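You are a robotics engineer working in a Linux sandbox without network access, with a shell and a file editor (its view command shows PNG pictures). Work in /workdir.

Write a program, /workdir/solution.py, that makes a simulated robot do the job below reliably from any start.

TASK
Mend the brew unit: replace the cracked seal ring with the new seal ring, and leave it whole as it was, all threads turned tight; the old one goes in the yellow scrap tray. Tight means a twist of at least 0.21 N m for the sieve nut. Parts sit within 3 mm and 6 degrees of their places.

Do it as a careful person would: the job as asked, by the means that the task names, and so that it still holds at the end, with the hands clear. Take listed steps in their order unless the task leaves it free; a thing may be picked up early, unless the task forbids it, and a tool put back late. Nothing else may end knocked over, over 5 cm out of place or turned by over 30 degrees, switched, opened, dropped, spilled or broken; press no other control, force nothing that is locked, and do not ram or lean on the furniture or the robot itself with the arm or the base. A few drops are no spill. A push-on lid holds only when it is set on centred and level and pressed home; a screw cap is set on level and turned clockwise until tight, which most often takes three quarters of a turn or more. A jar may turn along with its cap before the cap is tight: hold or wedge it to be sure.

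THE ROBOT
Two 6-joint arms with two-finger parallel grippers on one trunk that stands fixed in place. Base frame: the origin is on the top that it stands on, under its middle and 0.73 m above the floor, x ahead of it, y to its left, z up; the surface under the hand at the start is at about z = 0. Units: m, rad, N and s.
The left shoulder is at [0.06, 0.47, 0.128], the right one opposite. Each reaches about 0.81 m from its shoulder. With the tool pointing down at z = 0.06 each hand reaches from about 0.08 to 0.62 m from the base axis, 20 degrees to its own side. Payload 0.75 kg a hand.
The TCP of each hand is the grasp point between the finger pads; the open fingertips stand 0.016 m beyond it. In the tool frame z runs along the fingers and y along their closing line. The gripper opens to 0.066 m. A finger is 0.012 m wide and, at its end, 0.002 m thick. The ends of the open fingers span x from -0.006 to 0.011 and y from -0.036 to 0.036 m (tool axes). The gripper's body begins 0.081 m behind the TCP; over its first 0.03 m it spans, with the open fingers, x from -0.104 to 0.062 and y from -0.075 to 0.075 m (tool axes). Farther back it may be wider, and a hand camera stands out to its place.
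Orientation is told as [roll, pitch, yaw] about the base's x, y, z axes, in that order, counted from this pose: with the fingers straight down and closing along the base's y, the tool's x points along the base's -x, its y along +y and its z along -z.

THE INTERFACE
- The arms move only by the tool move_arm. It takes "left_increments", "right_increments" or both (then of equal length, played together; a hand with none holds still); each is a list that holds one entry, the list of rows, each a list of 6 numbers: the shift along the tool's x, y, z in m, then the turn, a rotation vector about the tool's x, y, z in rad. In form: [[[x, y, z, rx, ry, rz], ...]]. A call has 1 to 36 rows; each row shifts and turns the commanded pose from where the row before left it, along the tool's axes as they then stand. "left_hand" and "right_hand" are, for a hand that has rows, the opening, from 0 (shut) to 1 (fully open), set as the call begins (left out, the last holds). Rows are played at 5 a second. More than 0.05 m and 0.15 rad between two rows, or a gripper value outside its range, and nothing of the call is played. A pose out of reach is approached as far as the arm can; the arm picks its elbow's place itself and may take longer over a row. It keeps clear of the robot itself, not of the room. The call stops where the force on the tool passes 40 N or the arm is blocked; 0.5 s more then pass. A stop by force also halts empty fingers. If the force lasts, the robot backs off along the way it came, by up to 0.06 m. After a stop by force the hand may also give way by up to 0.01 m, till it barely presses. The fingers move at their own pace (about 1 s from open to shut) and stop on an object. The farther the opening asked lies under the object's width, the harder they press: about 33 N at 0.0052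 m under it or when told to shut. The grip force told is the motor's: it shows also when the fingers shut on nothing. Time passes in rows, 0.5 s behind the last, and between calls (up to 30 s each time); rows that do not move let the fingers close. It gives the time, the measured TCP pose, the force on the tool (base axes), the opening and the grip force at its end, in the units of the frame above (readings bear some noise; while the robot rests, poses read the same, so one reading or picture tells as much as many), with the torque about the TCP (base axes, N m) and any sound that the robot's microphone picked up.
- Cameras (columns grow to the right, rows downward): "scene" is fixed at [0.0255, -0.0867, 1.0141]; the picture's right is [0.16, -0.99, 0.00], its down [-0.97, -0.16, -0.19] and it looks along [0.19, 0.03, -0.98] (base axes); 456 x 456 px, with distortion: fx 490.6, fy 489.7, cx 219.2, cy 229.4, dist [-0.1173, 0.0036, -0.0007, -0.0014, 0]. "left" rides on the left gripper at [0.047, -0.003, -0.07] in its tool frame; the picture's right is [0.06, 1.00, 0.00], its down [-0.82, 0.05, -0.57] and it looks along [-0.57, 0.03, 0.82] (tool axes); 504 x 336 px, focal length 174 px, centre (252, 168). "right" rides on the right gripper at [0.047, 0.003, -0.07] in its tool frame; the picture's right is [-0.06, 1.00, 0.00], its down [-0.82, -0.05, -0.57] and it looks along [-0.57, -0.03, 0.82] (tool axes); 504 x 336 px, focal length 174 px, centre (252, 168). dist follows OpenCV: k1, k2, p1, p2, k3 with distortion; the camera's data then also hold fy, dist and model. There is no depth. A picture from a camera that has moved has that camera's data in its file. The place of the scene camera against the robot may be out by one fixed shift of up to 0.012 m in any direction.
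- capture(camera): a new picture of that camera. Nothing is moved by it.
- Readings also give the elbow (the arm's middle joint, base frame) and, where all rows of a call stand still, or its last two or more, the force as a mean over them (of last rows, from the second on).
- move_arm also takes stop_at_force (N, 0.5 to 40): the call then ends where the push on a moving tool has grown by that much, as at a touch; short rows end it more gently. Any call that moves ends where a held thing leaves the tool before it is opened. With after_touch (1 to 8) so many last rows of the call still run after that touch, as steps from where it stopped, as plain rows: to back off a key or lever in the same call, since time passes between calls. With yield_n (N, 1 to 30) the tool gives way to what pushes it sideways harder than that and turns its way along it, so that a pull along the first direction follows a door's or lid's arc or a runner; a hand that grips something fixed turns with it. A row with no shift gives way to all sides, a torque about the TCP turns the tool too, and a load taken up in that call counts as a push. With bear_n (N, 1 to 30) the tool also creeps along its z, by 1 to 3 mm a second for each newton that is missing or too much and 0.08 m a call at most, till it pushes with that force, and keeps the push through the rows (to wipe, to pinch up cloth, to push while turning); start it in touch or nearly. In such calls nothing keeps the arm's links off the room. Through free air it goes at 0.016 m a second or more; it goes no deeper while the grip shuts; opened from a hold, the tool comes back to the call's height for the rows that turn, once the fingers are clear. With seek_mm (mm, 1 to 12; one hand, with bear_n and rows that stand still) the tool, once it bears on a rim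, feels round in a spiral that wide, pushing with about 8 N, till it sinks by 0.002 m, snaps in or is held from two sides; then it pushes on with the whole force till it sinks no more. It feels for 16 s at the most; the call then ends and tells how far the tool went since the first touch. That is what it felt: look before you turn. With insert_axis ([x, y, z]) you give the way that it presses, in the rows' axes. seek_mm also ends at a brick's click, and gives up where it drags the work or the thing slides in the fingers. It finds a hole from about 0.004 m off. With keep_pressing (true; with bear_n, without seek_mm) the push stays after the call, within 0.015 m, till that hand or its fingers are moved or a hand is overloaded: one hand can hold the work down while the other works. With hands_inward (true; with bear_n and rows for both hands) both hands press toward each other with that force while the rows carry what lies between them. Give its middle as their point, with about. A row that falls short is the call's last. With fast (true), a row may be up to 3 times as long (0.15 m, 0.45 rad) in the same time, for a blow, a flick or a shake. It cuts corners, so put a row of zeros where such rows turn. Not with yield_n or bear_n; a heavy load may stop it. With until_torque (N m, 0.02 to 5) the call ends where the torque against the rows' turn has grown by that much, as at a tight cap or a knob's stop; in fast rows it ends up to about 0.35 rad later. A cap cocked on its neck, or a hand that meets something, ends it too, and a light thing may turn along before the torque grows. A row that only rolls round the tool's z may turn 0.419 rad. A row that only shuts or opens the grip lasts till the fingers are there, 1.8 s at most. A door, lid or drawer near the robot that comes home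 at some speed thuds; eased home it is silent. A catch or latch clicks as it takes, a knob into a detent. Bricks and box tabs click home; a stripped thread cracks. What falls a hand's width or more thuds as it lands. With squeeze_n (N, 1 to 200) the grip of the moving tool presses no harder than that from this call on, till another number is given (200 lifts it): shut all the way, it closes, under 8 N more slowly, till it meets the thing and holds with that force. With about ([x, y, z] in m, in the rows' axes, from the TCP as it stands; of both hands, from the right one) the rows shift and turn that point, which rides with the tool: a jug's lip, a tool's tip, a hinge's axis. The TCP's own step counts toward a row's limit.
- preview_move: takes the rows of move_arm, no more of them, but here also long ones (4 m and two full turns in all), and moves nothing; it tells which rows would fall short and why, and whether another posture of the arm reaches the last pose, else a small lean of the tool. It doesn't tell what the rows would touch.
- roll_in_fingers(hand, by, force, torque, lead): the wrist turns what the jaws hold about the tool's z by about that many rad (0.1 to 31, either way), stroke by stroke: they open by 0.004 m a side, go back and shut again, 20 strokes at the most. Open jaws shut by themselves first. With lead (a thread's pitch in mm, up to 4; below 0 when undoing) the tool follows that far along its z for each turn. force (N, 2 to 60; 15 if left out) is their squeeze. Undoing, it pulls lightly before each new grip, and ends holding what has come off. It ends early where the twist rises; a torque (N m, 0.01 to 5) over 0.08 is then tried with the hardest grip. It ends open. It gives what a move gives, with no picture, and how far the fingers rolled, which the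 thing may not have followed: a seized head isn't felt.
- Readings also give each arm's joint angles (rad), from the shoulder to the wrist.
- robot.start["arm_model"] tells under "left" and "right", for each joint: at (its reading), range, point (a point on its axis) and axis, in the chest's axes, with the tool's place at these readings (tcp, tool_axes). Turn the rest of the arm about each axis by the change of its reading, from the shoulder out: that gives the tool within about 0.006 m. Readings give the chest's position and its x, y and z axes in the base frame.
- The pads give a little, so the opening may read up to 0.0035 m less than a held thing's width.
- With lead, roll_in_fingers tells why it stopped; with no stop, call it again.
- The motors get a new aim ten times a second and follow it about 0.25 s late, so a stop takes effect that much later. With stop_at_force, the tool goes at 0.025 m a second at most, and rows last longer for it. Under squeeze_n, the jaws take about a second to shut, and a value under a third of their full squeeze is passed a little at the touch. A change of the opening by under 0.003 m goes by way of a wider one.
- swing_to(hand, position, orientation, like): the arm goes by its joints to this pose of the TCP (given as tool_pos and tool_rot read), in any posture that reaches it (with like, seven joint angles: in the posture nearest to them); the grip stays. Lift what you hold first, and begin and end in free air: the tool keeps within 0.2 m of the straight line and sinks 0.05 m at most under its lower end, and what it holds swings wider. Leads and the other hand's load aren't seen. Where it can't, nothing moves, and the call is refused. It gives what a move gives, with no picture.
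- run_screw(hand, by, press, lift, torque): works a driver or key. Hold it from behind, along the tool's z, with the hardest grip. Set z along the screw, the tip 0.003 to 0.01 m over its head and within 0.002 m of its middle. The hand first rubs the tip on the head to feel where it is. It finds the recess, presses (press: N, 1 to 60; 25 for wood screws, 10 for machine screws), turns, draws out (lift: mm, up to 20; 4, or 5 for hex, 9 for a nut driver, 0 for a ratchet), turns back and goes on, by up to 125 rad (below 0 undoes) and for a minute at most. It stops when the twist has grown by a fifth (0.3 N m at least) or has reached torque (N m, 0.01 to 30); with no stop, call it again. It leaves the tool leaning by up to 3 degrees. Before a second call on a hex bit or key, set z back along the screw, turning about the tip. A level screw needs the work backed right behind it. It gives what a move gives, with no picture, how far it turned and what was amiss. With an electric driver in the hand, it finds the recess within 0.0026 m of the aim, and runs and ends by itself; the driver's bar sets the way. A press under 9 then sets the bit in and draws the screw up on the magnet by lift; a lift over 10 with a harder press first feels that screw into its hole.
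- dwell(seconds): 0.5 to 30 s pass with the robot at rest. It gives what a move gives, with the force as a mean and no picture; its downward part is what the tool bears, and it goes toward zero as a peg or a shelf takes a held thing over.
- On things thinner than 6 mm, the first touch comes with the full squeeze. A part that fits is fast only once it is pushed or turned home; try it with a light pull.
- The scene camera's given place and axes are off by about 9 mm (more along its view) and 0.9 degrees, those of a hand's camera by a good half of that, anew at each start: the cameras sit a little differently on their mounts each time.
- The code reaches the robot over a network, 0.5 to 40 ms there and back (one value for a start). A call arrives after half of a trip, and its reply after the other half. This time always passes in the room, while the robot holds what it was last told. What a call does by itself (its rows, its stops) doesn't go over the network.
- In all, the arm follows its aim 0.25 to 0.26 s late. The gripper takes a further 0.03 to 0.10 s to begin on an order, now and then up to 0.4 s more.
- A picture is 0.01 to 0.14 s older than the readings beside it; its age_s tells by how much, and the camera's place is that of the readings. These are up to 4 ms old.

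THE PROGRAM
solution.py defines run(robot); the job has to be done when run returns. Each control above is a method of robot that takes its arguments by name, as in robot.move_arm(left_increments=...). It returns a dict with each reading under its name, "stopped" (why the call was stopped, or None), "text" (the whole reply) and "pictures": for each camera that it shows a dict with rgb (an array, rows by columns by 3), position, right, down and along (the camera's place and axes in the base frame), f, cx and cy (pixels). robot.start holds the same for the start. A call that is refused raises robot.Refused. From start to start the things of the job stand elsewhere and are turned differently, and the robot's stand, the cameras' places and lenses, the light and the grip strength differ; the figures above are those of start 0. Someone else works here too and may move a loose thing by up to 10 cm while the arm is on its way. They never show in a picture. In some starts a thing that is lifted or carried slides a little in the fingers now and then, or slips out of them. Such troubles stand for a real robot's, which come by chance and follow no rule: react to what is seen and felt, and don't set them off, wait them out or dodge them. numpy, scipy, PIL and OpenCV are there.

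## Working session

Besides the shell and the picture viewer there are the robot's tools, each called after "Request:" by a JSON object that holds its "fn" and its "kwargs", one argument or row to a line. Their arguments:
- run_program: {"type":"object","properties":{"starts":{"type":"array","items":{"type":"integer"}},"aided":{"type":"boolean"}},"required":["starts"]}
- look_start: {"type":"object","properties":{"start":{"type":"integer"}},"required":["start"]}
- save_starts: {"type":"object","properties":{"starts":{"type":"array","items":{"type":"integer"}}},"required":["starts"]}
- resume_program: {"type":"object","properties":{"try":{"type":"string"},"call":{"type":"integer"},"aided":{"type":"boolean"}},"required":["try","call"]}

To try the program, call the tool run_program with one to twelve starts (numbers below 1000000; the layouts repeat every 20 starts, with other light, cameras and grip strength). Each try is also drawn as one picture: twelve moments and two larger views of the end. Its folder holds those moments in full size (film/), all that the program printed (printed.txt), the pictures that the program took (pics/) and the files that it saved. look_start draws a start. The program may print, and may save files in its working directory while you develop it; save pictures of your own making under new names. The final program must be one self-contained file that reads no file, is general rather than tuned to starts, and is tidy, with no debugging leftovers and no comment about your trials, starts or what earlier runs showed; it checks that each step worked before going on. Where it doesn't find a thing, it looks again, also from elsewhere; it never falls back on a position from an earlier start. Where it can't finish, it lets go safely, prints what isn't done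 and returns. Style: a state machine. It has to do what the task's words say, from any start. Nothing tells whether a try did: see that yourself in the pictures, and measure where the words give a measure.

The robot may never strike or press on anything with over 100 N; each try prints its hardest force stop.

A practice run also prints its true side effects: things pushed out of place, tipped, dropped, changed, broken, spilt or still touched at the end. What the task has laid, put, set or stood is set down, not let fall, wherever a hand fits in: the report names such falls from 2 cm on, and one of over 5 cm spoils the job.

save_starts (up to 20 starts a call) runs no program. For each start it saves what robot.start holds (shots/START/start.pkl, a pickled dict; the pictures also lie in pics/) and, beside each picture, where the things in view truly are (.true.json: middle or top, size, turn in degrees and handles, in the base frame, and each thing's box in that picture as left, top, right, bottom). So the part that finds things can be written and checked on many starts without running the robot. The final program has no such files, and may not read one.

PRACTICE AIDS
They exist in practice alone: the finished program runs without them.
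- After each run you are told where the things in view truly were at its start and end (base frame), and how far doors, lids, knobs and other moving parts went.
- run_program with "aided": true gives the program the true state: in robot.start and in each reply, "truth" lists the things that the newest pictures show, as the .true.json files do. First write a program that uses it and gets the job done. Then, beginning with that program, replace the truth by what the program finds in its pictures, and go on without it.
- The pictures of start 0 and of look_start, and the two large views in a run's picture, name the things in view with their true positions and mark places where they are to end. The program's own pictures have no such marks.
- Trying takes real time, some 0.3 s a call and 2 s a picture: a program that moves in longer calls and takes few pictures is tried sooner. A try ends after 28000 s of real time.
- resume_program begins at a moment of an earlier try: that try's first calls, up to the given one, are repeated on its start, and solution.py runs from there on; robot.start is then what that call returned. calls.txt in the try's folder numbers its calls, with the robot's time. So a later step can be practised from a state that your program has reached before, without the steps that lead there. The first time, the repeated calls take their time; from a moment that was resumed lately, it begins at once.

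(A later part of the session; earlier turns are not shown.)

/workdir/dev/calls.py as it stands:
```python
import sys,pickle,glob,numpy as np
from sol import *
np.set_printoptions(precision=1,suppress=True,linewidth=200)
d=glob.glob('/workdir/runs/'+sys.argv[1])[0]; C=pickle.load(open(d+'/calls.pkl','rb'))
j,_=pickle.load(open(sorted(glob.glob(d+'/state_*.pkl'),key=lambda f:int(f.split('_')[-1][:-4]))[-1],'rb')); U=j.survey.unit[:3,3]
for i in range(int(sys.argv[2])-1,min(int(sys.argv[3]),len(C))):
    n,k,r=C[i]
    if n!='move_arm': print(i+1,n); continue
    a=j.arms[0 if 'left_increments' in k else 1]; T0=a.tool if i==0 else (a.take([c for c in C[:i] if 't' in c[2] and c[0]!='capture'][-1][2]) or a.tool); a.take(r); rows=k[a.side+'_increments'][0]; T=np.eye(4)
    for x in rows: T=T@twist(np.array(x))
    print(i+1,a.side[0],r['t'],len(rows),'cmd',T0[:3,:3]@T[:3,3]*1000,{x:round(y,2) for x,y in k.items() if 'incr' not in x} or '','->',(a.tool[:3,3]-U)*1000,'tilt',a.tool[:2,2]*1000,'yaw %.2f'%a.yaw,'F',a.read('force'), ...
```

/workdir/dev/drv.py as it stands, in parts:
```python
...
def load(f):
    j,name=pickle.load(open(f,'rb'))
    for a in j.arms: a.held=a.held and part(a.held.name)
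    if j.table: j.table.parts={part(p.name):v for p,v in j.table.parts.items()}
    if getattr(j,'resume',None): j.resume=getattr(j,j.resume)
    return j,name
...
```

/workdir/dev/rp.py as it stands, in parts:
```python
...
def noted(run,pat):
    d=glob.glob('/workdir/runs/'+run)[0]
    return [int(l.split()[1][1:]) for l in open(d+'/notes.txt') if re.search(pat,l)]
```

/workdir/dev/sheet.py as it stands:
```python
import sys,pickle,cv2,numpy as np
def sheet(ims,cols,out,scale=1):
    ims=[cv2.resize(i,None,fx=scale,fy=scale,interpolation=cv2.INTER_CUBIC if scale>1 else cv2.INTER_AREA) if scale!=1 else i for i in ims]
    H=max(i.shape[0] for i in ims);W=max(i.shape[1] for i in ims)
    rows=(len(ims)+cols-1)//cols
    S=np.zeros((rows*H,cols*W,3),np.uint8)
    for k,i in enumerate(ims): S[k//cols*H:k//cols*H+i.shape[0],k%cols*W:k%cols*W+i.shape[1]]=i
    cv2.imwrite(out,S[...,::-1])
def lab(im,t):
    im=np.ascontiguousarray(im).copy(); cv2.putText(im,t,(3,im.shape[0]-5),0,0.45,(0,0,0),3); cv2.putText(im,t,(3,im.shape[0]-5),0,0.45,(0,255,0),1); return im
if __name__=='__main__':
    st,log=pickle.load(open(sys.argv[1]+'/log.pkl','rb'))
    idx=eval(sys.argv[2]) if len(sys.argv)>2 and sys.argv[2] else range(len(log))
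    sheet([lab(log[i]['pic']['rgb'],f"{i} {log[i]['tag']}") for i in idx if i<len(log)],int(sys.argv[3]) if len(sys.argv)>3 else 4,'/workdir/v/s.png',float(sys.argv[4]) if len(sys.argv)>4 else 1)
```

```bash
cd /workdir/dev && python3 calls.py 039_start21 258 266 | cut -c1-150; grep -o "nut([^)]*)" ../runs/039_start21/notes.txt | tr '\n' ' '; echo; python3 calls.py 039_start26 166 171 | cut -c1-150; python3 - <<'E'
import pickle
C=pickle.load(open('/workdir/runs/039_start26/calls.pkl','rb')); print(C[167][2]['text'][:600]); print(C[167][2]['left_joint angles'])
st,_=pickle.load(open('/workdir/runs/039_start26/log.pkl','rb')); print(st['arm_model']['left']['range'])
E
python3 calls.py 039_start25 253 260 | cut -c1-180
cat > t12.py <<'E'
from rp import *
ims=[]
for run,i,b in (('039_start21',34,(180,330,90,240)),('039_start21',45,(215,290,100,175)),('039_start21',46,(215,290,100,175)),('039_start28',24,(180,330,100,250)),('039_start26',28,(100,400,20,320)),('039_start23',35,(100,400,0,300)),('039_start23',37,(100,400,0,300)),('039_start22',noted('039_start22','no room')[1],(100,400,0,300))):
    st,log=pickle.load(open(f'/workdir/runs/{run}/log.pkl','rb'))
    ims.append(lab(cv2.resize(log[i]['pic']['rgb'][b[2]:b[3],b[0]:b[1]],(390,390),interpolation=cv2.INTER_CUBIC),f'{run} {i}'))
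sheet(ims,4,'/workdir/v/s.png')
E
python3 t12.py
```

```text
258 l 436.2 1 cmd [0. 0. 0.] {'squeeze_n': 200, 'left_hand': 0.53} -> [ 10.5 166.1  25.8] tilt [-4.2 -3.3] yaw 0.11 F [-0.2, -0.2, 3.2] 0.08 w 0.0352 
259 l 437.1 1 cmd [0. 0. 0.] {'squeeze_n': 200, 'left_hand': 0.61} -> [ 10.5 166.1  25.7] tilt [-2.2 -3.2] yaw 0.11 F [-0.4, -0.4, 3.4] 0.03 w 0.04 
260 l 441.9 21 cmd [-6.9 19.9 -5.1]  -> [  3.9 165.4  26.5] tilt [671.   78.9] yaw 0.12 F [0.6, 1.7, 3.6] -0.01 w 0.04 
261 l 442.6 4 cmd [-1.5  2.7 -2.4]  -> [  3.9 165.4  26.4] tilt [671.   78.9] yaw 0.12 F [0.5, 1.5, 3.7] -0.02 w 0.04 
262 l 443.3 4 cmd [-1.5  2.7 -2.3]  -> [  3.9 165.5  26.4] tilt [671.   78.9] yaw 0.12 F [0.4, 0.6, 2.3] 0.01 w 0.04 
263 l 444.1 4 cmd [-1.5  2.6 -2.3]  -> [  3.9 165.6  26.4] tilt [671.1  77.6] yaw 0.12 F [0.3, 0.5, 3.3] 0.01 w 0.04 
264 l 444.8 4 cmd [-1.5  2.5 -2.3]  -> [  3.9 165.6  26.4] tilt [671.1  77.6] yaw 0.12 F [0.1, 1.6, 2.4] 0.02 w 0.04 
265 l 445.5 4 cmd [-1.5  2.5 -2.3]  -> [  3.9 165.7  26.4] tilt [670.9  79.6] yaw 0.12 F [0.2, 0.5, 2.4] 0.0 w 0.04 
266 l 446.2 4 cmd [-1.5  2.4 -2.3]  -> [  3.9 165.7  26.4] tilt [670.9  79.6] yaw 0.12 F [0.7, 0.3, 2.3] -0.03 w 0.04 
nut(210, 140, 118, 0) nut(210, 315, 13, 90) nut(217, 305, 13, 90) nut(218, 306, 13, 90) nut(217, 308, 13, 90) nut(218, 306, 13, 90) nut(272, 381, 8, 180) nut(221, 307, 8, 180) 
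166 l 316.1 22 cmd [ -99.6  257.1 -121.8]  -> [-147.3  272.8  111.7] tilt [ -1.6 191.7] yaw -1.51 F [-0.5, -1.5, 4.1] 0.04 w 0.066 
167 capture
168 l 317.0 6 cmd [ -4.3  -8.  -75.9]  -> [-147.3  272.9  111.5] tilt [ -1.6 191.7] yaw -1.51 F [-0.1, -0.6, 3.5] 0.05 w 0.066 
169 l 317.7 6 cmd [ -4.1  -8.1 -75.6]  -> [-147.3  273.   111.4] tilt [ -1.6 191.7] yaw -1.51 F [0.1, 0.7, 3.8] 0.06 w 0.066 
170 l 318.5 6 cmd [ -4.1  -8.2 -75.5]  -> [-147.3  273.1  111.3] tilt [ -1.6 191.7] yaw -1.51 F [-0.5, -0.4, 3.7] 0.07 w 0.066 
171 l 319.2 6 cmd [ -4.1  -8.3 -75.4]  -> [-147.3  273.1  111.2] tilt [ -1.6 192.7] yaw -1.51 F [0.8, 0.2, 3.6] 0.04 w 0.066 
t: 317.0
left_tool_pos: [0.0786, 0.3693, 0.1102]
left_tool_rot: [0.065, 0.278, -1.529]
left_force: [-0.1, -0.6, 3.5]
left_wrist_torque: [0.25, 0.05, 0.05]
left_width: 0.066
left_finger_force: 0.1
left_joint angles: [1.52, -0.616, 0.0, 2.546, -0.068, 1.489, -0.003]
left_elbow: [0.0541, 0.5947, 0.4085]
left hand out of reach, approached as far as the arm can: row 1 (row 1: the arm would meet the robot's body; short by 0.023 m and 0.017 rad)
right_tool_pos: [0.2278, -0.2934, 0.292]
right_tool_rot: [-0.021, -0.033, 1.501]
right_force: [0.2, 0.1, -0.3]
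right_wrist_torque: [0.03, -0.05, 0.0]
right_w
[1.52, -0.616, 0.0, 2.546, -0.068, 1.489, -0.003]
[[-3.05433, 3.05433], [-1.81514, 1.22173], [0.0, 0.0], [0.03491, 3.10669], [-3.05433, 3.05433], [-1.8326, 2.19911], [-3.05433, 3.05433]]
253 l 442.1 5 cmd [ -0.1   0.3 -10.4]  -> [  3.2   0.3 134.6] tilt [ 8.3 -2.5] yaw -0.04 F [0.4, -2.3, 4.1] 0.01 w 0.0477 
254 l 443.4 1 cmd [0. 0. 0.] {'left_hand': 1.0} -> [  3.5   0.4 134.5] tilt [ 8.3 -2.5] yaw -0.04 F [-0.6, -0.3, -0.1] -0.01 w 0.0659 
255 l 444.9 1 cmd [0. 0. 0.] {'left_hand': 0.0} -> [  3.5   0.1 134.5] tilt [ 9.3 -2.6] yaw -0.04 F [0.0, 0.9, 0.3] -0.01 w 0.0053 
256 l 446.4 5 cmd [ 0.2 -0.  -3.6]  -> [  3.6   0.2 134.5] tilt [10.7 -9.4] yaw -0.02 F [1.5, -5.0, 13.4] -0.06 w 0.0053 
257 l 447.8 8 cmd [ 0.4 -0.9 44.5]  -> [  3.7  -0.2 134.5] tilt [-1.2 21.9] yaw 0.00 F [1.6, -6.6, 6.6] 0.08 w 0.0053 stopped in row 5 (left hand): the force on the tool passed its
258 l 450.2 1 cmd [0. 0. 0.] {'squeeze_n': 200, 'left_hand': 1.0} -> [  3.7  -0.2 134.5] tilt [-1.2 20.9] yaw 0.00 F [0.5, 1.5, -1.2] 0.01 w 0.066 
259 r 450.9 1 cmd [0. 0. 0.] {'squeeze_n': 200, 'right_hand': 1.0} -> [  56.3 -395.1  290.6] tilt [6.  1.8] yaw 1.50 F [-0.3, 0.5, 0.4] -0.01 w 0.0657 
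260 r 451.6 1 cmd [0. 0. 0.] {'squeeze_n': 200, 'right_hand': 1.0} -> [  56.3 -395.1  290.6] tilt [6.  1.8] yaw 1.50 F [0.3, 0.0, -0.5] 0.03 w 0.0657 
```

View /workdir/v/s.png

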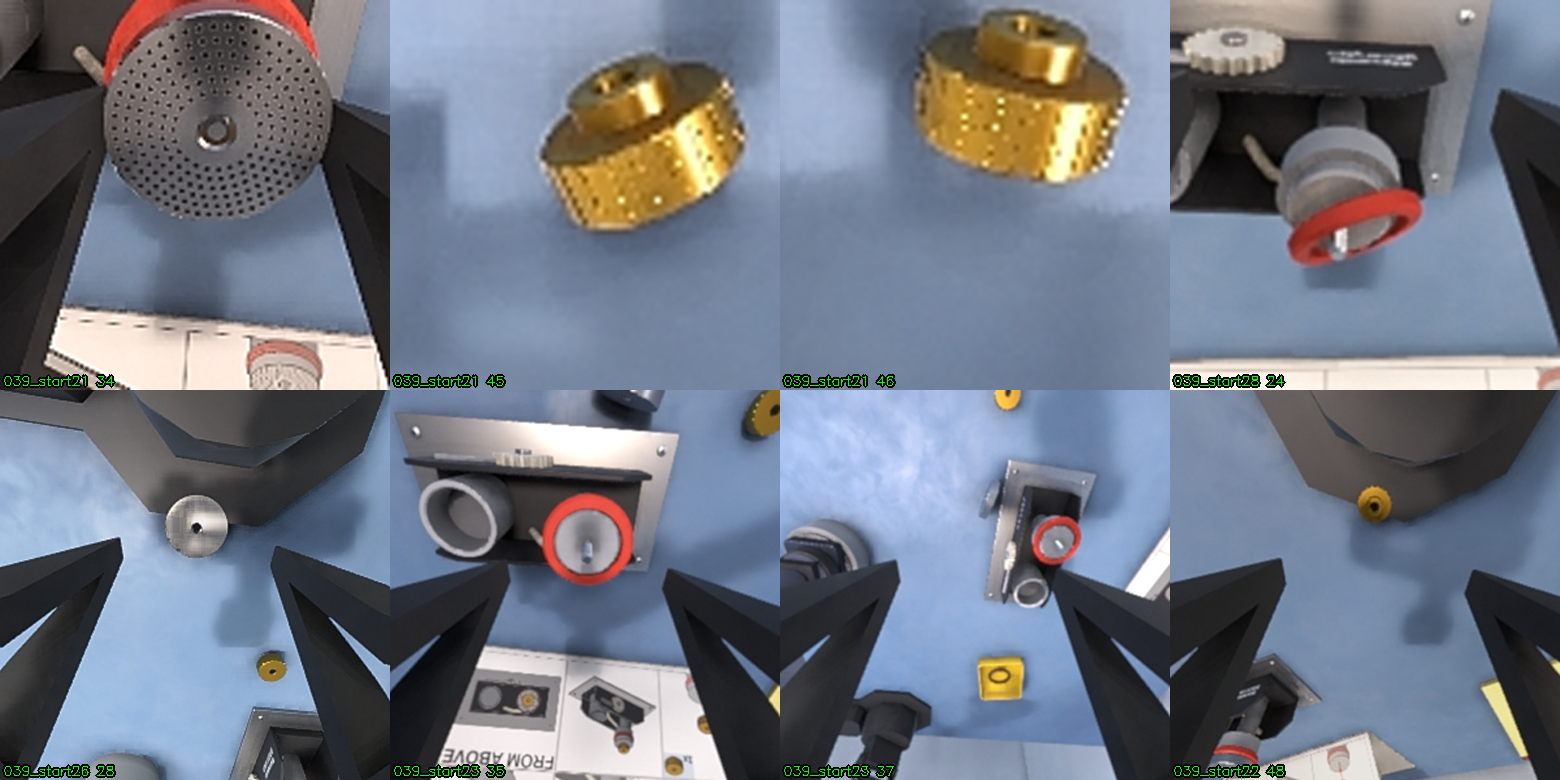

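```bash
cd /workdir; wc -l src/*.py; cat src/a_geom.py src/b_edges.py
```

```text
  125 src/a_geom.py
  172 src/b_edges.py
  350 src/c_things.py
  208 src/d_arm.py
  720 src/e_job.py
 1575 total
"""Replace the seal ring of the brew unit.

The left hand takes the stack apart and builds it up again; the right hand serves the
scrap tray and fetches what the left cannot reach. The arms' readings are off, so every
grasp and every fit is guided by edges measured in the hand cameras.
"""
import collections
import functools
import itertools

import cv2
import numpy as np
from scipy.ndimage import maximum_filter1d
from scipy.optimize import least_squares
from scipy.spatial.transform import Rotation


# ---------------------------------------------------------------- geometry

UP = np.array([0.0, 0.0, 1.0])
FINGERS_DOWN = np.diag([-1.0, 1.0, -1.0])
PINCH = np.array([0.002, 0.0, 0.012])     # where the fingertips hold a part, in tool axes


def rot(vector):
    return cv2.Rodrigues(np.asarray(vector, float))[0]


def unrot(matrix):
    return Rotation.from_matrix(matrix).as_rotvec()


def pose(position=(0, 0, 0), axes=np.eye(3)):
    frame = np.eye(4)
    frame[:3, :3] = axes
    frame[:3, 3] = position
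    return frame


def twist(x):
    return pose(x[:3], rot(x[3:6]))


def untwist(frame):
    return np.r_[frame[:3, 3], unrot(frame[:3, :3])]


def inv(frame):
    return pose(-frame[:3, :3].T @ frame[:3, 3], frame[:3, :3].T)


def apply(frame, points):
    return np.asarray(points) @ frame[:3, :3].T + frame[:3, 3]


def gap(frame, goal):
    """Shift and turn, in base axes, that lead from one pose to another."""
    return np.r_[goal[:3, 3] - frame[:3, 3], unrot(goal[:3, :3] @ frame[:3, :3].T)]


def pointing(position, yaw, pitch=0.0):
    """The tool's pose with the fingers down, then pitched about the pinch; above zero its back goes forward."""
    return pose(position, rot(UP * yaw) @ FINGERS_DOWN) @ pose(PINCH, rot([0, pitch, 0])) @ pose(-PINCH)


def dip(pitch):
    """How much lower the fingertips' corner comes at a pitch."""
    return 0.005 * (np.cos(pitch) - 1) + 0.006 * abs(np.sin(pitch))


def pitch_of(up):
    """The pitch at which a direction, given in tool axes, points up."""
    return np.arctan2(up[0], -up[2])


def raised(frame, height):
    return pose(UP * height) @ frame


def norm(vectors):
    return np.linalg.norm(vectors, axis=-1)


def wrap(angle):
    return (angle + np.pi) % (2 * np.pi) - np.pi


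class Chain:
    """Kinematics of one arm."""

    JOINTS = [0, 1, 3, 4, 5, 6]

    def __init__(self, model, chest):
        self.at, self.limits, self.points, self.axes = (
            np.array(model[key], float)[self.JOINTS] for key in ("at", "range", "point", "axis"))
        self.axes /= norm(self.axes)[:, None]
        self.points += chest
        left, _, right = np.linalg.svd(np.array(model["tool_axes"]).T)
        self.tool = pose(np.add(model["tcp"], chest), left @ right)
        self.shoulder = self.points[1]

    def links(self, q):
        """The tool's pose, and each joint's axis and a point on it."""
        frame, axes, points = np.eye(4), [], []
        for axis, point, turn in zip(self.axes, self.points, q - self.at):
            axes.append(frame[:3, :3] @ axis)
            points.append(apply(frame, point))
            turned = rot(axis * turn)
            frame = frame @ pose(point - turned @ point, turned)
        return frame @ self.tool, np.array(axes), np.array(points)

    def forward(self, q):
        return self.links(q)[0]

    def solve(self, goal, q):
        """Joint angles near q that reach the goal, or None."""
        for _ in range(30):
            tool, axes, points = self.links(q)
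            error = gap(tool, goal)
            if np.abs(error).max() < 1e-5:
                return q
            jac = np.vstack([np.cross(axes, tool[:3, 3] - points).T, axes.T])
            step = jac.T @ np.linalg.solve(jac @ jac.T + 1e-5 * np.eye(6), error)
            q = np.clip(q + step * min(1.0, 0.4 / np.abs(step).max()), *self.limits.T)
        return None


# ---------------------------------------------------------------- edges in pictures

def segment(start, end, count):
    """Points on a straight edge: rows of position and tangent."""
    start, end = np.array(start, float), np.array(end, float)
    along = (np.arange(count)[:, None] + 0.5) / count
    return np.c_[start + along * (end - start), np.tile((end - start) / norm(end - start), (count, 1))]


def circle(radius, z, count=48, centre=(0.0, 0.0)):
    angle = np.arange(count) * 2 * np.pi / count
    cos, sin = np.cos(angle), np.sin(angle)
    return np.c_[centre[0] + radius * cos, centre[1] + radius * sin, z + 0 * cos, -sin, cos, 0 * cos]


def turned_edges(rims, eye):
    """Edges of a round thing. A rim is its radius, its height and the half that shows: near, far or both."""
    edges = []
    for radius, z, half in rims:
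        rim = circle(radius, z, int(np.clip(radius / 0.0004, 16, 56)))
        facing = (rim[:, :2] @ eye[:2] / radius - radius) / norm(eye - UP * z)
        edges.append(rim[{"near": facing > 0.03, "far": facing < 0.0, "both": np.isfinite(facing)}[half]])
    return np.vstack(edges)


def finger_corners(width, side):
    """One finger's outline in tool axes: back of the upper edge, the tip's corners, back of the lower edge."""
    corners = np.array([[0.0154, 0.0179, -0.02], [0.008, 0.0018, 0.0169], [0.008, 0.0, 0.0169],
                        [-0.00175, 0.0, 0.0169], [-0.02265, 0.0059, -0.04]])
    return (corners + [0, width / 2, 0]) * [1, side, 1]


def finger_edges(width):
    edges = []
    for side in (-1, 1):
        a, b, c, d, e = finger_corners(width, side)
        edges.append(np.vstack([segment(a, b, 24), segment(c, d, 12), segment(d, e, 24)]) * [1, 1, 1, side, side, side])
    return np.vstack(edges)


HIDDEN, GLARE, TABLE, GREY, RED, BROWN, YELLOW = range(7)


class Picture:
    """A picture with its lens, and the pixels that the fingers leave free."""

    def __init__(self, data):
        self.rgb = np.asarray(data["rgb"])
        self.tones = np.sqrt(self.rgb.astype(np.float32) * 255)
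        self.focal = data["f"]
        self.centre = np.array([data["cx"], data["cy"]]) - 0.5
        left, _, right = np.linalg.svd(np.array([data["right"], data["down"], data["along"]]).T)
        self.camera = pose(data["position"], left @ right)
        self.free = self.all_free()

    def all_free(self):
        return np.pad(np.ones(self.rgb[3:-3, 3:-3, 0].shape, np.uint8), 3)

    def pixels(self, points):
        """Where points, given in the camera's axes, show."""
        return points[..., :2] / np.maximum(points[..., 2:], 1e-3) * self.focal + self.centre

    def sample(self, layer, pixels):
        at = np.clip(np.round(pixels), 0, np.array(layer.shape[1::-1]) - 1).astype(int)
        return layer[at[..., 1], at[..., 0]]

    def hide(self, outline):
        polygon = np.round(np.clip(outline, -2e4, 2e4)).astype(np.int32)
        cv2.fillPoly(self.free, [polygon], 0)
        cv2.polylines(self.free, [polygon], True, 0, 6)

    def hide_fingers(self, mount, width):
        for side in (-1, 1):
            a, b, c, d, e = self.pixels(apply(inv(mount), finger_corners(width, side)))
            self.hide(np.array([b + 20 * (a - b), b, c, d, d + 20 * (e - d)]))
            knuckle = self.pixels(apply(inv(mount), [0.0154, side * (width / 2 + 0.012), -0.02]))
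            self.hide(knuckle + np.array([[0, -4], [side * 600, -4], [side * 600, 600], [0, 4]]))

    def hide_part(self, part, frame):
        rims = np.vstack([circle(part.radius, z) for z in (0, part.height)])[:, :3]
        self.hide(cv2.convexHull(self.pixels(apply(frame, rims)).astype(np.float32))[:, 0])

    def colours(self):
        """Each pixel's kind of colour, with the dark fingers taken as neutral."""
        soft = cv2.GaussianBlur(self.rgb.astype(np.float32), (0, 0), 0.8) + 4
        fingers = (self.free == 0) & (soft.mean(2) > 15) & (soft.mean(2) < 80)
        red, green, blue = np.moveaxis(soft / np.median(soft[fingers] / soft[fingers][:, 1:2], 0), 2, 0)
        warm, hue = red > 1.35 * blue, (green - blue) / np.maximum(red - blue, 1)
        return np.select([self.free == 0, blue > 1.11 * red, ~warm & (soft[..., 0] > 252), ~warm, hue < 0.22, hue < 0.52],
                         [HIDDEN, TABLE, GLARE, GREY, RED, BROWN], YELLOW)

    def colours_at(self, points):
        """The kind of colour that shows at points of the base frame."""
        return self.sample(self.colours, self.pixels(apply(inv(self.camera), points)))

    def trace(self, frame, edges):
        """Pixels and normals of edge points whose frame is given in the camera's axes."""
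        at = self.pixels(apply(frame, edges[:, :3]))
        along = self.pixels(apply(frame, edges[:, :3] + 1e-4 * edges[:, 3:])) - at
        along /= norm(along)[:, None] + 1e-12
        return at, np.c_[-along[:, 1], along[:, 0]]

    def slopes(self, blur):
        soft = cv2.GaussianBlur(self.tones, (0, 0), blur)
        return np.stack([cv2.Sobel(soft, -1, 1, 0), cv2.Sobel(soft, -1, 0, 1)], -1) / 8

    def nearest_edges(self, at, normals, reach):
        """How far along each normal the nearest clear edge lies, and whether there is one."""
        steps = np.arange(-reach - 1, reach + 1.01, 0.25)
        grid = (at[:, None] + steps[:, None] * normals[:, None]).astype(np.float32)
        along = (normals[:, None, ::-1] * [1, -1]).astype(np.float32)
        profile = np.mean([cv2.remap(self.tones, grid + shift * along, None, cv2.INTER_CUBIC, None, cv2.BORDER_REPLICATE)
                           for shift in (-1, 0, 1)], axis=0)
        change = norm(profile[:, 4:] - profile[:, :-4])
        before, here, after, steps = change[:, :-2], change[:, 1:-1], change[:, 2:], steps[3:-3]
        score = here * (here >= before) * (here > after) * np.exp(-0.5 * (steps / reach) ** 2)
        best = np.arange(len(at)), score.argmax(1)
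        bend = np.minimum(before[best] - 2 * here[best] + after[best], -1e-6)
        return steps[best[1]] + 0.125 * (before[best] - after[best]) / bend, score[best] > 6

    def fit(self, edges_from, frame_of, spread, reaches=(4, 3, 2, 2), start=None):
        """Move a thing until its edges lie on the picture's.

        frame_of(x) gives its frame in the camera's axes, spread is how far x may be from zero,
        and edges_from(eye) gives the edges that show from a place in the thing's own frame.
        """
        x = np.zeros(len(spread)) if start is None else np.array(start, float)
        prior = np.diag(1 / np.square(spread))
        for reach in reaches:
            edges = edges_from(inv(frame_of(x))[:3, 3])
            at, normals = self.trace(frame_of(x), edges)
            shown = self.sample(self.free, at) > 0
            if shown.sum() < 12:
                return Fit(frame_of(x), x, prior, 0, 0.0)
            points, at, normals = edges[shown, :3], at[shown], normals[shown]
            offsets, found = self.nearest_edges(at, normals, reach)
            jac = np.array([((self.pixels(apply(frame_of(x + 1e-5 * step), points)) - at) * normals).sum(1)
                            for step in np.eye(len(x))]).T / 1e-5
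            left = offsets
            for scale in (0.8, 0.5, 0.35, 0.3):
                weight = 4 * found / (1 + (left / (scale * reach)) ** 2) ** 2
                info = jac.T @ (jac * weight[:, None]) + prior
                step = np.linalg.solve(info, jac.T @ (weight * offsets) - prior @ x)
                left = offsets - jac @ step
            x = x + step
        hits = found & (np.abs(left) < 0.7)
        return Fit(frame_of(x), x, info, int(hits.sum()), hits.mean())


class Fit:
    """A fitted frame, in the camera's axes, with how many and what share of its edge points were met."""

    def __init__(self, frame, x, info, hits, share):
        self.frame, self.x, self.info, self.hits, self.share = frame, x, info, hits, share


def find_mount(picture, given, width):
    """The hand camera's true place in tool axes, from where the dark fingers show."""
    edges = finger_edges(width)
    _, normals = picture.trace(inv(given), edges)
    shifts = np.array(list(itertools.product(np.arange(-0.026, 0.0261, 0.002), repeat=3)))
    at = picture.pixels(apply(inv(given), edges[None, :, :3] - shifts[:, None]))
    slope = (picture.sample(picture.slopes(2.5).mean(2), at) * normals).sum(-1)
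    score = np.abs(np.clip(slope, -8, 8).mean(1))
    fits = [picture.fit(lambda eye: edges, lambda x: inv(pose(given[:3, 3] + x[:3], rot(x[3:]) @ given[:3, :3])),
                        [0.005] * 3 + [0.004] * 3, (6, 4, 3, 2, 2), np.r_[shifts[k], 0, 0, 0])
            for k in np.argsort(-score)[:4]]
    best = max(fits, key=lambda fit: fit.hits)
    return inv(best.frame) if best.share > 0.6 else None
```

```bash
cd /workdir; cat src/c_things.py
```

```text
# ---------------------------------------------------------------- the things

# The unit's frame lies on the table under the stud, its y pointing away from the brew chamber.
PLATE = np.array([[-0.0599, -0.1507], [0.0599, -0.1507], [0.0599, 0.0694], [-0.0599, 0.0694]])
PLATE_TOP = 0.004
CHAMBER = (0.0, -0.0884)
HOUSING = np.array([[-0.04, -0.13, 0.0], [0.04, 0.047, 0.066]])
PISTON = np.array([[-0.024, -0.024, 0.07], [0.024, 0.024, 0.105]])
STUD_TOP = 0.118
TRAY = np.array([[-0.05, -0.065, 0.0], [0.05, 0.065, 0.025]])
TRAY_FLOOR = 0.004
MAST = np.array([[-0.2, -0.022], [0.018, 0.022]])
TALLEST = 0.25
CLOSE, NEAR = 0.18, 0.3   # from how far a camera tells how a part lies, and makes out one that is not flat
LOWEST_GRASP = 0.0193     # height of the TCP that keeps the fingertips just clear


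def behind(box, eye, edges):
    """Which edge points a box hides from the eye."""
    rays = edges[:, :3] - eye
    cuts = (box[:, None] - eye) / np.where(np.abs(rays) < 1e-9, 1e-9, rays)
    enters, leaves = cuts.min(0).max(1), cuts.max(0).min(1)
    return (enters < leaves) & (enters < 1) & (leaves > 0)


def unit_edges(eye):
    corners = np.c_[PLATE, [PLATE_TOP] * 4]
    edges = np.vstack([segment(a, b, int(norm(b - a) / 0.005)) for a, b in zip(corners, np.roll(corners, -1, 0))]
                      + [circle(0.0253, 0.0689, 36, CHAMBER), circle(0.0209, 0.0689, 36, CHAMBER)])
    return edges[~behind(HOUSING, eye, edges) & ~behind(PISTON, eye, edges)]


def whole_unit_edges(eye):
    return np.vstack([unit_edges(eye), circle(0.0141, 0.1248, 36), circle(0.0246, 0.1091, 36)])


def search_unit(picture, guess, turn):
    """Fit the whole unit in a picture from a guess of its frame whose yaw may be off by the given turn."""
    slopes = picture.slopes(1.5) * picture.free[..., None, None]
    steps = np.arange(-0.02, 0.021, 0.004)
    shifts = np.array(list(itertools.product(steps, steps, (-0.02, -0.007, 0.007, 0.02))))
    eye = inv(guess)[:3, 3] - UP * NUT.seat
    shifts[:, :2] += shifts[:, 2:] * eye[:2] / eye[2]
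    starts = []
    for yaw in np.arange(-turn, turn + 1e-3, 0.05):
        turned = pose(axes=rot(UP * yaw))
        edges = unit_edges(inv(guess @ turned)[:3, 3])[::2]
        _, normals = picture.trace(guess @ turned, edges)
        at = picture.pixels(apply(guess, apply(turned, edges[:, :3])[None] + shifts[:, None]))
        score = np.minimum(norm(np.einsum("spcd,pd->spc", picture.sample(slopes, at), normals)), 8).mean(1)
        starts += [(score[k], guess @ pose(shifts[k]) @ turned) for k in np.argsort(-score)[:4]]
    starts.sort(key=lambda start: -start[0])
    fits = [picture.fit(whole_unit_edges, lambda x: frame @ twist(x), [0.03] * 3 + [0.08] * 3, (6, 5, 4, 3, 2, 2))
            for _, frame in starts[:12]]
    return max(fits, key=lambda fit: fit.hits)


class Part:
    """A round part. Its frame lies in the middle of its underside."""

    def __init__(self, name, colour, radius, bore, height, waist, seat, rims, rims_below=None):
        self.name, self.colour = name, colour
        self.rims, self.rims_below = rims, rims_below    # as seen from above and, if it has a wrong side, from below
        self.radius, self.bore, self.height = radius, bore, height
        self.waist = waist    # height of the middle of its outer side
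        self.seat = seat      # height of its underside in the unit
        self.grasp = max(LOWEST_GRASP, waist + PINCH[2])

    def edges(self, eye):
        return turned_edges(self.rims_below if self.rims_below and eye[2] < self.waist else self.rims, eye)

    def middle(self, frame):
        return apply(frame, UP * self.waist)

    def foot(self, frame):
        """The point under its middle at the height of its lowest edge."""
        z = min(frame[2, 3], apply(frame, UP * self.height)[2]) - self.radius * norm(frame[:2, 2])
        return np.r_[self.middle(frame)[:2], z]

    def grasp_position(self, frame, yaw, pitch):
        position = self.middle(frame) - rot(UP * yaw) @ FINGERS_DOWN @ PINCH
        return np.r_[position[:2], max(position[2], self.foot(frame)[2] + LOWEST_GRASP + dip(pitch))]


RING_RIMS = [(0.027, 0.0064, "far"), (0.027, 0.0015, "near"), (0.0207, 0.007, "near"), (0.0207, 0.0005, "far")]
OLD_RING = Part("cracked ring", BROWN, 0.027, 0.0207, 0.008, 0.004, 0.092, RING_RIMS)
NEW_RING = Part("new ring", RED, 0.027, 0.0207, 0.008, 0.004, 0.092, RING_RIMS)
SIEVE = Part("sieve", GREY, 0.0246, 0.0035, 0.01, 0.005, 0.1,
             [(0.0245, 0.0094, "far"), (0.0245, 0.0082, "near"), (0.0245, 0.0, "near"), (0.0035, 0.0086, "both")])
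NUT = Part("nut", YELLOW, 0.014, 0.0033, 0.016, 0.0095, 0.11,
           [(0.014, 0.015, "far"), (0.0139, 0.0156, "near"), (0.014, 0.005, "near"), (0.0035, 0.015, "both")],
           [(0.014, 0.0066, "far"), (0.0139, 0.006, "near"), (0.014, 0.016, "near"), (0.0035, 0.001, "both"),
            (0.0073, 0.0006, "both")])


def search_part(picture, part, guess, span, rise, tilts=(0.0,), lean=0.006):
    """Fit a part in a picture from a guess of its frame; tilts are turns about that frame's y to try."""
    slopes = picture.slopes(1.0) * picture.free[..., None, None]
    pitch = 1.3 * norm(guess[:3, 3]) / picture.focal
    flat, upright = (np.linspace(-s, s, 2 * int(s / p) + 1) for s, p in ((span, pitch), (rise, 2 * pitch)))
    shifts = np.array(list(itertools.product(upright if len(upright) > 1 else [0.0], flat, flat)))[:, ::-1]

    def frame_of(x):
        return guess @ pose(UP * part.waist) @ twist(x) @ pose(-UP * part.waist)

    starts = []
    for tilt in tilts:
        frame = frame_of([0, 0, 0, 0, tilt, 0])
        edges = part.edges(inv(frame)[:3, 3])[::2]
        _, normals = picture.trace(frame, edges)
        for level in shifts.reshape(-1, len(flat) ** 2, 3):
            at = picture.pixels(apply(frame, edges[:, :3])[None] + (level @ guess[:3, :3].T)[:, None])
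            score = np.minimum(norm(np.einsum("spcd,pd->spc", picture.sample(slopes, at), normals)), 12).mean(1)
            starts.append((score.max(), np.r_[level[score.argmax()], 0, tilt, 0]))
    starts.sort(key=lambda start: -start[0])
    spread = [span, span, rise, lean, max(lean, *np.abs(tilts)), 1e-3]
    return max((picture.fit(part.edges, frame_of, spread, (2, 2, 2, 2), x) for _, x in starts[:8]), key=lambda fit: fit.hits)


def tinted(picture, part, frame, z):
    """What share of a part shows, at that height, a colour that it can have."""
    shown = picture.sample(picture.colours, picture.pixels(apply(frame, circle(part.radius - 0.003, z)[:, :3])))
    return np.isin(shown, [part.colour, GLARE, HIDDEN] + [TABLE] * (part.colour == GREY)).mean()


def perforated(picture, frame):
    """Whether the sieve, its frame given in the camera's axes, shows the face with the holes."""
    face = np.vstack([circle(radius, SIEVE.height) for radius in np.linspace(0.011, 0.02, 8)])[:, :3]
    soft = cv2.GaussianBlur(picture.rgb.min(2).astype(np.float32), (0, 0), 0.5)
    specks = cv2.morphologyEx(soft, cv2.MORPH_BLACKHAT, np.ones((3, 3), np.uint8))
    return np.percentile(picture.sample(specks, picture.pixels(apply(frame, face))), 85) > 2.6


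def nut_on_side(picture, place):
    """The nut's frame if the patch of its colour at a place is as long and narrow as its side, else None."""
    cells = (GRID[:61, :61] - GRID[30, 30]) / 3 + place + UP * NUT.radius
    patch = cv2.morphologyEx((picture.colours_at(cells) == NUT.colour).astype(np.uint8), cv2.MORPH_CLOSE, np.ones((5, 5)))
    if patch.sum() < 400:
        return None
    spreads, axes = np.linalg.eigh(np.cov(cells[patch > 0].T))
    _, narrow, long = 4 * np.sqrt(np.abs(spreads))
    note("patch", narrow * 1000, long * 1000)
    if abs(long - 0.031) > 0.005 or narrow > 0.9 * long:
        return None
    return pose(cells[patch > 0].mean(0), rot(np.cross(UP, axes[:, 1]) * np.pi / 2)) @ pose(-UP * NUT.waist)


def search_lying(picture, part, place, propped):
    """The frame of a part at a place, or None. It leans only if propped; how it lies shows only from close by."""
    seen, sight = inv(picture.camera), picture.camera[:3, 3] - place
    over = pose(UP * part.height, rot([np.pi, 0, 0]))

    def merit(fit):
        return fit.share * (fit.hits > 30) - 0.6 * (1 - tinted(picture, part, fit.frame, part.waist))

    fit = search_part(picture, part, seen @ pose(place), 0.007, 0.005)
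    if part is NUT and norm(sight) < NEAR:
        flipped = search_part(picture, part, seen @ pose(place) @ over, 0.007, 0.005)
        fit = flipped if flipped.hits > 1.08 * fit.hits else fit
    best = merit(fit)
    for tilt in (0.2, 0.45, 0.8):
        doubt = 0.05 + 0.1 * min(tilt, 0.45)
        if best + doubt > 0.86 or norm(sight) > NEAR or (best > 0.66 and not propped):
            break
        lift = part.radius * np.sin(tilt) - part.waist * (1 - np.cos(tilt))
        for yaw in np.linspace(0, 2 * np.pi, 4 + int(8 * np.sin(tilt)), endpoint=False):
            guess = seen @ pose(place + sight * lift / sight[2], rot(UP * yaw))
            leaning = search_part(picture, part, guess, 0.006 + 0.008 * np.sin(tilt), 0.004, (tilt,), 0.15)
            if merit(leaning) - doubt > best:
                fit, best = leaning, merit(leaning) - doubt
    frame = picture.camera @ fit.frame
    note("lying", part.name, place[:2] * 1000, best, frame[:3, 2] * 100)
    standing = nut_on_side(picture, place) if part is NUT and best < 0.68 else None
    if standing is not None:
        frame = standing
    elif best < 0.58:
        return None
    if norm(sight) > CLOSE:
        return pose(part.middle(frame) * [1, 1, 0])
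    return frame @ over if part is SIEVE and not perforated(picture, fit.frame) else frame


def find_on_stack(picture, unit, part):
    """The frame, in the unit's, of a part that lies on the stack, or None."""
    unit = inv(picture.camera) @ unit
    guess = unit @ pose(UP * (part.seat + 0.005))
    best, frame = 0, None
    for span, rise, tilt, lean, odds in ((0.0003, 0.009, 0.1, 0.05, 1.3), (0.02, 0.012, 0.25, 0.2, 1.0)):
        fit = search_part(picture, part, guess, span, rise, (-tilt, 0.0, tilt), lean)
        note("fits", fit.x[:5] * 1000, fit.hits, fit.share, tinted(picture, part, fit.frame, part.height))
        if fit.share > 0.45 and tinted(picture, part, fit.frame, part.height) > 0.7 and odds * fit.hits > best:
            best, frame = odds * fit.hits, inv(unit) @ fit.frame
    if frame is None and part is NUT:
        places = [apply(inv(picture.camera @ unit), place) for place in sightings(picture, part, part.seat + 0.002)]
        frame = next((pose(place) for place in places if 0.008 < norm(place[:2]) < 0.03), None)
    return frame


# ---------------------------------------------------------------- the table seen from above

CELL = 0.0025
GRID = np.moveaxis(np.mgrid[-0.2:0.7:CELL, -0.65:0.65:CELL, 0:1][..., 0], 0, -1)


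def cell_of(points):
    index = np.round((points[..., :2] - GRID[0, 0, :2]) / CELL).astype(int)
    return tuple(np.moveaxis(np.clip(index, 0, np.array(GRID.shape[:2]) - 1), -1, 0))


def outside(corners, points):
    """How far points lie outside the rectangle that spans the corners; inside it is below zero."""
    low, high = corners.min(0)[:2], corners.max(0)[:2]
    return np.maximum(low - points[..., :2], points[..., :2] - high).max(-1)


def likeness(colours, colour, body, around):
    """How well, up to 1, a shape of that colour fits at each cell."""
    votes = np.where(colours == colour, 0.5, -0.5) * (colours > GLARE)
    return cv2.filter2D(votes, -1, body / body.sum() - around / around.sum())


def sightings(picture, part, z):
    """Places, the likeliest first, where a patch of the part's colour and shape shows at that height."""
    r = np.hypot(*np.mgrid[-17:18, -17:18]) * CELL
    colours = picture.colours_at(GRID + UP * (z + 0.7 * part.height))
    score = likeness(np.where(colours == GLARE, GREY, colours) if part is SIEVE else colours, part.colour,
                     (r >= part.bore) & (r <= part.radius),
                     (r < part.bore - 0.006) | (np.abs(r - part.radius - 0.01) < 0.004))
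    score[score < np.where(norm(GRID - picture.camera[:3, 3]) < NEAR, 0.3, 0.55)] = 0
    places = []
    while score.max() > 0 and len(places) < 6:
        places.append(GRID.reshape(-1, 3)[score.argmax()] + UP * z)
        score[norm(GRID[..., :2] - places[-1][:2]) < 0.03] = 0
    return places


def find_tray(picture):
    """The tray's frame, or None."""
    rim, foot = (picture.colours_at(GRID + UP * z) for z in TRAY[::-1, 2])
    colours = np.where(rim == YELLOW, foot, rim)
    colours[colours == OLD_RING.colour] = HIDDEN
    best, frame = 0.7, None
    for yaw in np.arange(0, np.pi, 0.1) if (colours == YELLOW).sum() > 1000 else ():
        beyond = outside(TRAY, (GRID[:85, :85] - GRID[42, 42]) @ rot(UP * yaw))
        score = likeness(colours, YELLOW, beyond < 0, (beyond > 0.002) & (beyond < 0.015))
        if score.max() > best:
            best, frame = score.max(), pose(GRID.reshape(-1, 3)[score.argmax()], rot(UP * yaw))
    return frame


def hand_points():
    """Points on the hand's undersides, in tool axes."""
    levels = [(-0.017, -0.009, 0.003, 0.038), (0.0, -0.013, 0.008, 0.052), (0.02, -0.018, 0.018, 0.075),
              (0.055, -0.07, 0.035, 0.03), (0.081, -0.062, 0.104, 0.075), (0.11, 0.104, 0.135, 0.03),
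              (0.15, -0.045, 0.11, 0.045), (0.22, -0.045, 0.045, 0.045)]
    return np.array([(-x, y, -z) for z, back, front, half in levels
                     for x in np.linspace(back, front, int((front - back) / 0.02) + 2)
                     for y in np.linspace(-half, half, int(half / 0.01) + 2)])


class Table:
    """What is known of the table top: where it was seen bare, where the loose things lie and how high it all stands."""

    HAND = hand_points()
    MARGINS = np.arange(0, 0.036, 0.005)

    def __init__(self, unit, shoulders):
        local = apply(inv(unit), GRID)
        from_arms = np.min([norm((GRID - shoulder)[..., :2]) for shoulder in shoulders], 0)
        self.known = (outside(PLATE, local) < 0.02) | (norm(GRID) < 0.08) | (from_arms < 0.15)
        self.fixed = np.select(
            [outside(MAST, GRID) < 0, from_arms < 0.06, norm(local) < NEW_RING.radius, norm(GRID) < 0.038,
             outside(HOUSING, local) < 0.004, norm(GRID) < 0.052, from_arms < 0.11, outside(PLATE, local) < 0],
            [1.0, 0.2, STUD_TOP, 0.1, 0.07, 0.05, 0.03, PLATE_TOP]).astype(np.float32)
        self.parts = {}
        self.tray = None
        self.refuted = []     # places where the part that is sought could not be had

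    def heights(self):
        """Heights of the robot and the unit; what else hides the table is taken to rise steeply from its front."""
        unknown = ~self.known
        if self.tray is not None:
            unknown &= outside(TRAY, apply(inv(self.tray), GRID)) > 0.015
        unknown = cv2.morphologyEx(unknown.astype(np.uint8), cv2.MORPH_OPEN, np.ones((7, 7)))
        depth = GRID[..., 0] - np.maximum.accumulate(np.where(unknown, -1.0, GRID[..., 0]), 0)
        guessed = np.minimum(1.75 * depth, 8 * CELL * cv2.distanceTransform(unknown, cv2.DIST_L2, 5))
        return np.maximum(self.fixed, np.minimum(guessed, TALLEST).astype(np.float32))

    def locate(self, picture, part, expected=()):
        """The frame of a part that lies on the table in this picture, or None."""
        relief, eye = self.relief(without=part), picture.camera[:3, 3]
        places = sightings(picture, part, 0.0)
        for wanted in expected:
            places.sort(key=lambda place: norm(place - wanted))
            places.insert(sum(norm(place - wanted) < 0.02 for place in places), wanted)
        for place in places:
            sight = np.linspace(place + UP * 0.03, eye, 100)
            in_view = norm(place - eye) < min(0.55, 2.5 * eye[2]) and (relief[cell_of(sight)][:, 0] < sight[:, 2]).all()
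            if part.colour == YELLOW and abs(outside(TRAY, apply(inv(self.tray), place))) < 0.012:
                continue
            if in_view and sum(norm(place - refuted) < 0.015 for refuted in self.refuted) < 2:
                frame = search_lying(picture, part, place, relief[cell_of(place)][self.MARGINS < part.radius + 0.006].any())
                if frame is not None:
                    return frame
        return None

    def update(self, picture, parts, expected=()):
        """Take in a picture: more of the bare table, and the places of the tray and of these parts."""
        self.known |= picture.colours_at(GRID) == TABLE
        tray = find_tray(picture)
        if tray is not None:
            self.tray = tray
        for part in parts:
            frame = self.locate(picture, part, expected)
            if frame is not None:
                self.parts[part] = frame

    def relief(self, without=None):
        """The heights of all things but one part, widened by each of the margins."""
        heights = self.heights()
        if self.tray is not None:
            beyond = outside(TRAY, apply(inv(self.tray), GRID))
            heights[beyond < 0.001] = np.where(beyond < -0.004, TRAY_FLOOR, TRAY[1, 2])[beyond < 0.001]
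        for part, frame in self.parts.items():
            under = norm((GRID - part.middle(frame))[..., :2]) < part.radius + 0.003
            heights[under] = 0 if part is without else part.height + 2 * part.radius * norm(frame[:2, 2])
        sizes = 2 * np.round(self.MARGINS / CELL).astype(int) + 1
        return np.stack([cv2.dilate(heights, cv2.getStructuringElement(cv2.MORPH_ELLIPSE, (size, size)))
                         for size in sizes], -1)

    def clearance(self, relief, tools):
        """How far the hand is above everything at each pose, for each of the margins."""
        tools = np.array(tools)
        points = self.HAND @ tools[:, :3, :3].transpose(0, 2, 1) + tools[:, None, :3, 3]
        return (points[..., 2:] - relief[cell_of(points)]).min(1)

    def room(self, relief, tools):
        """How much room the hand has to its sides at each pose; below zero it touches something."""
        return np.r_[-0.02, self.MARGINS][(self.clearance(relief, tools) > -0.001).sum(1)]

    def floor(self, part):
        """The height of what a part lies on."""
        return TRAY_FLOOR if self.in_tray(part) else min(self.fixed[cell_of(part.middle(self.parts[part]))], PLATE_TOP)

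    def in_tray(self, part):
        if self.tray is None or part not in self.parts:
            return False
        return outside(TRAY, part.middle(inv(self.tray) @ self.parts[part])) < 0.005 - part.radius
```

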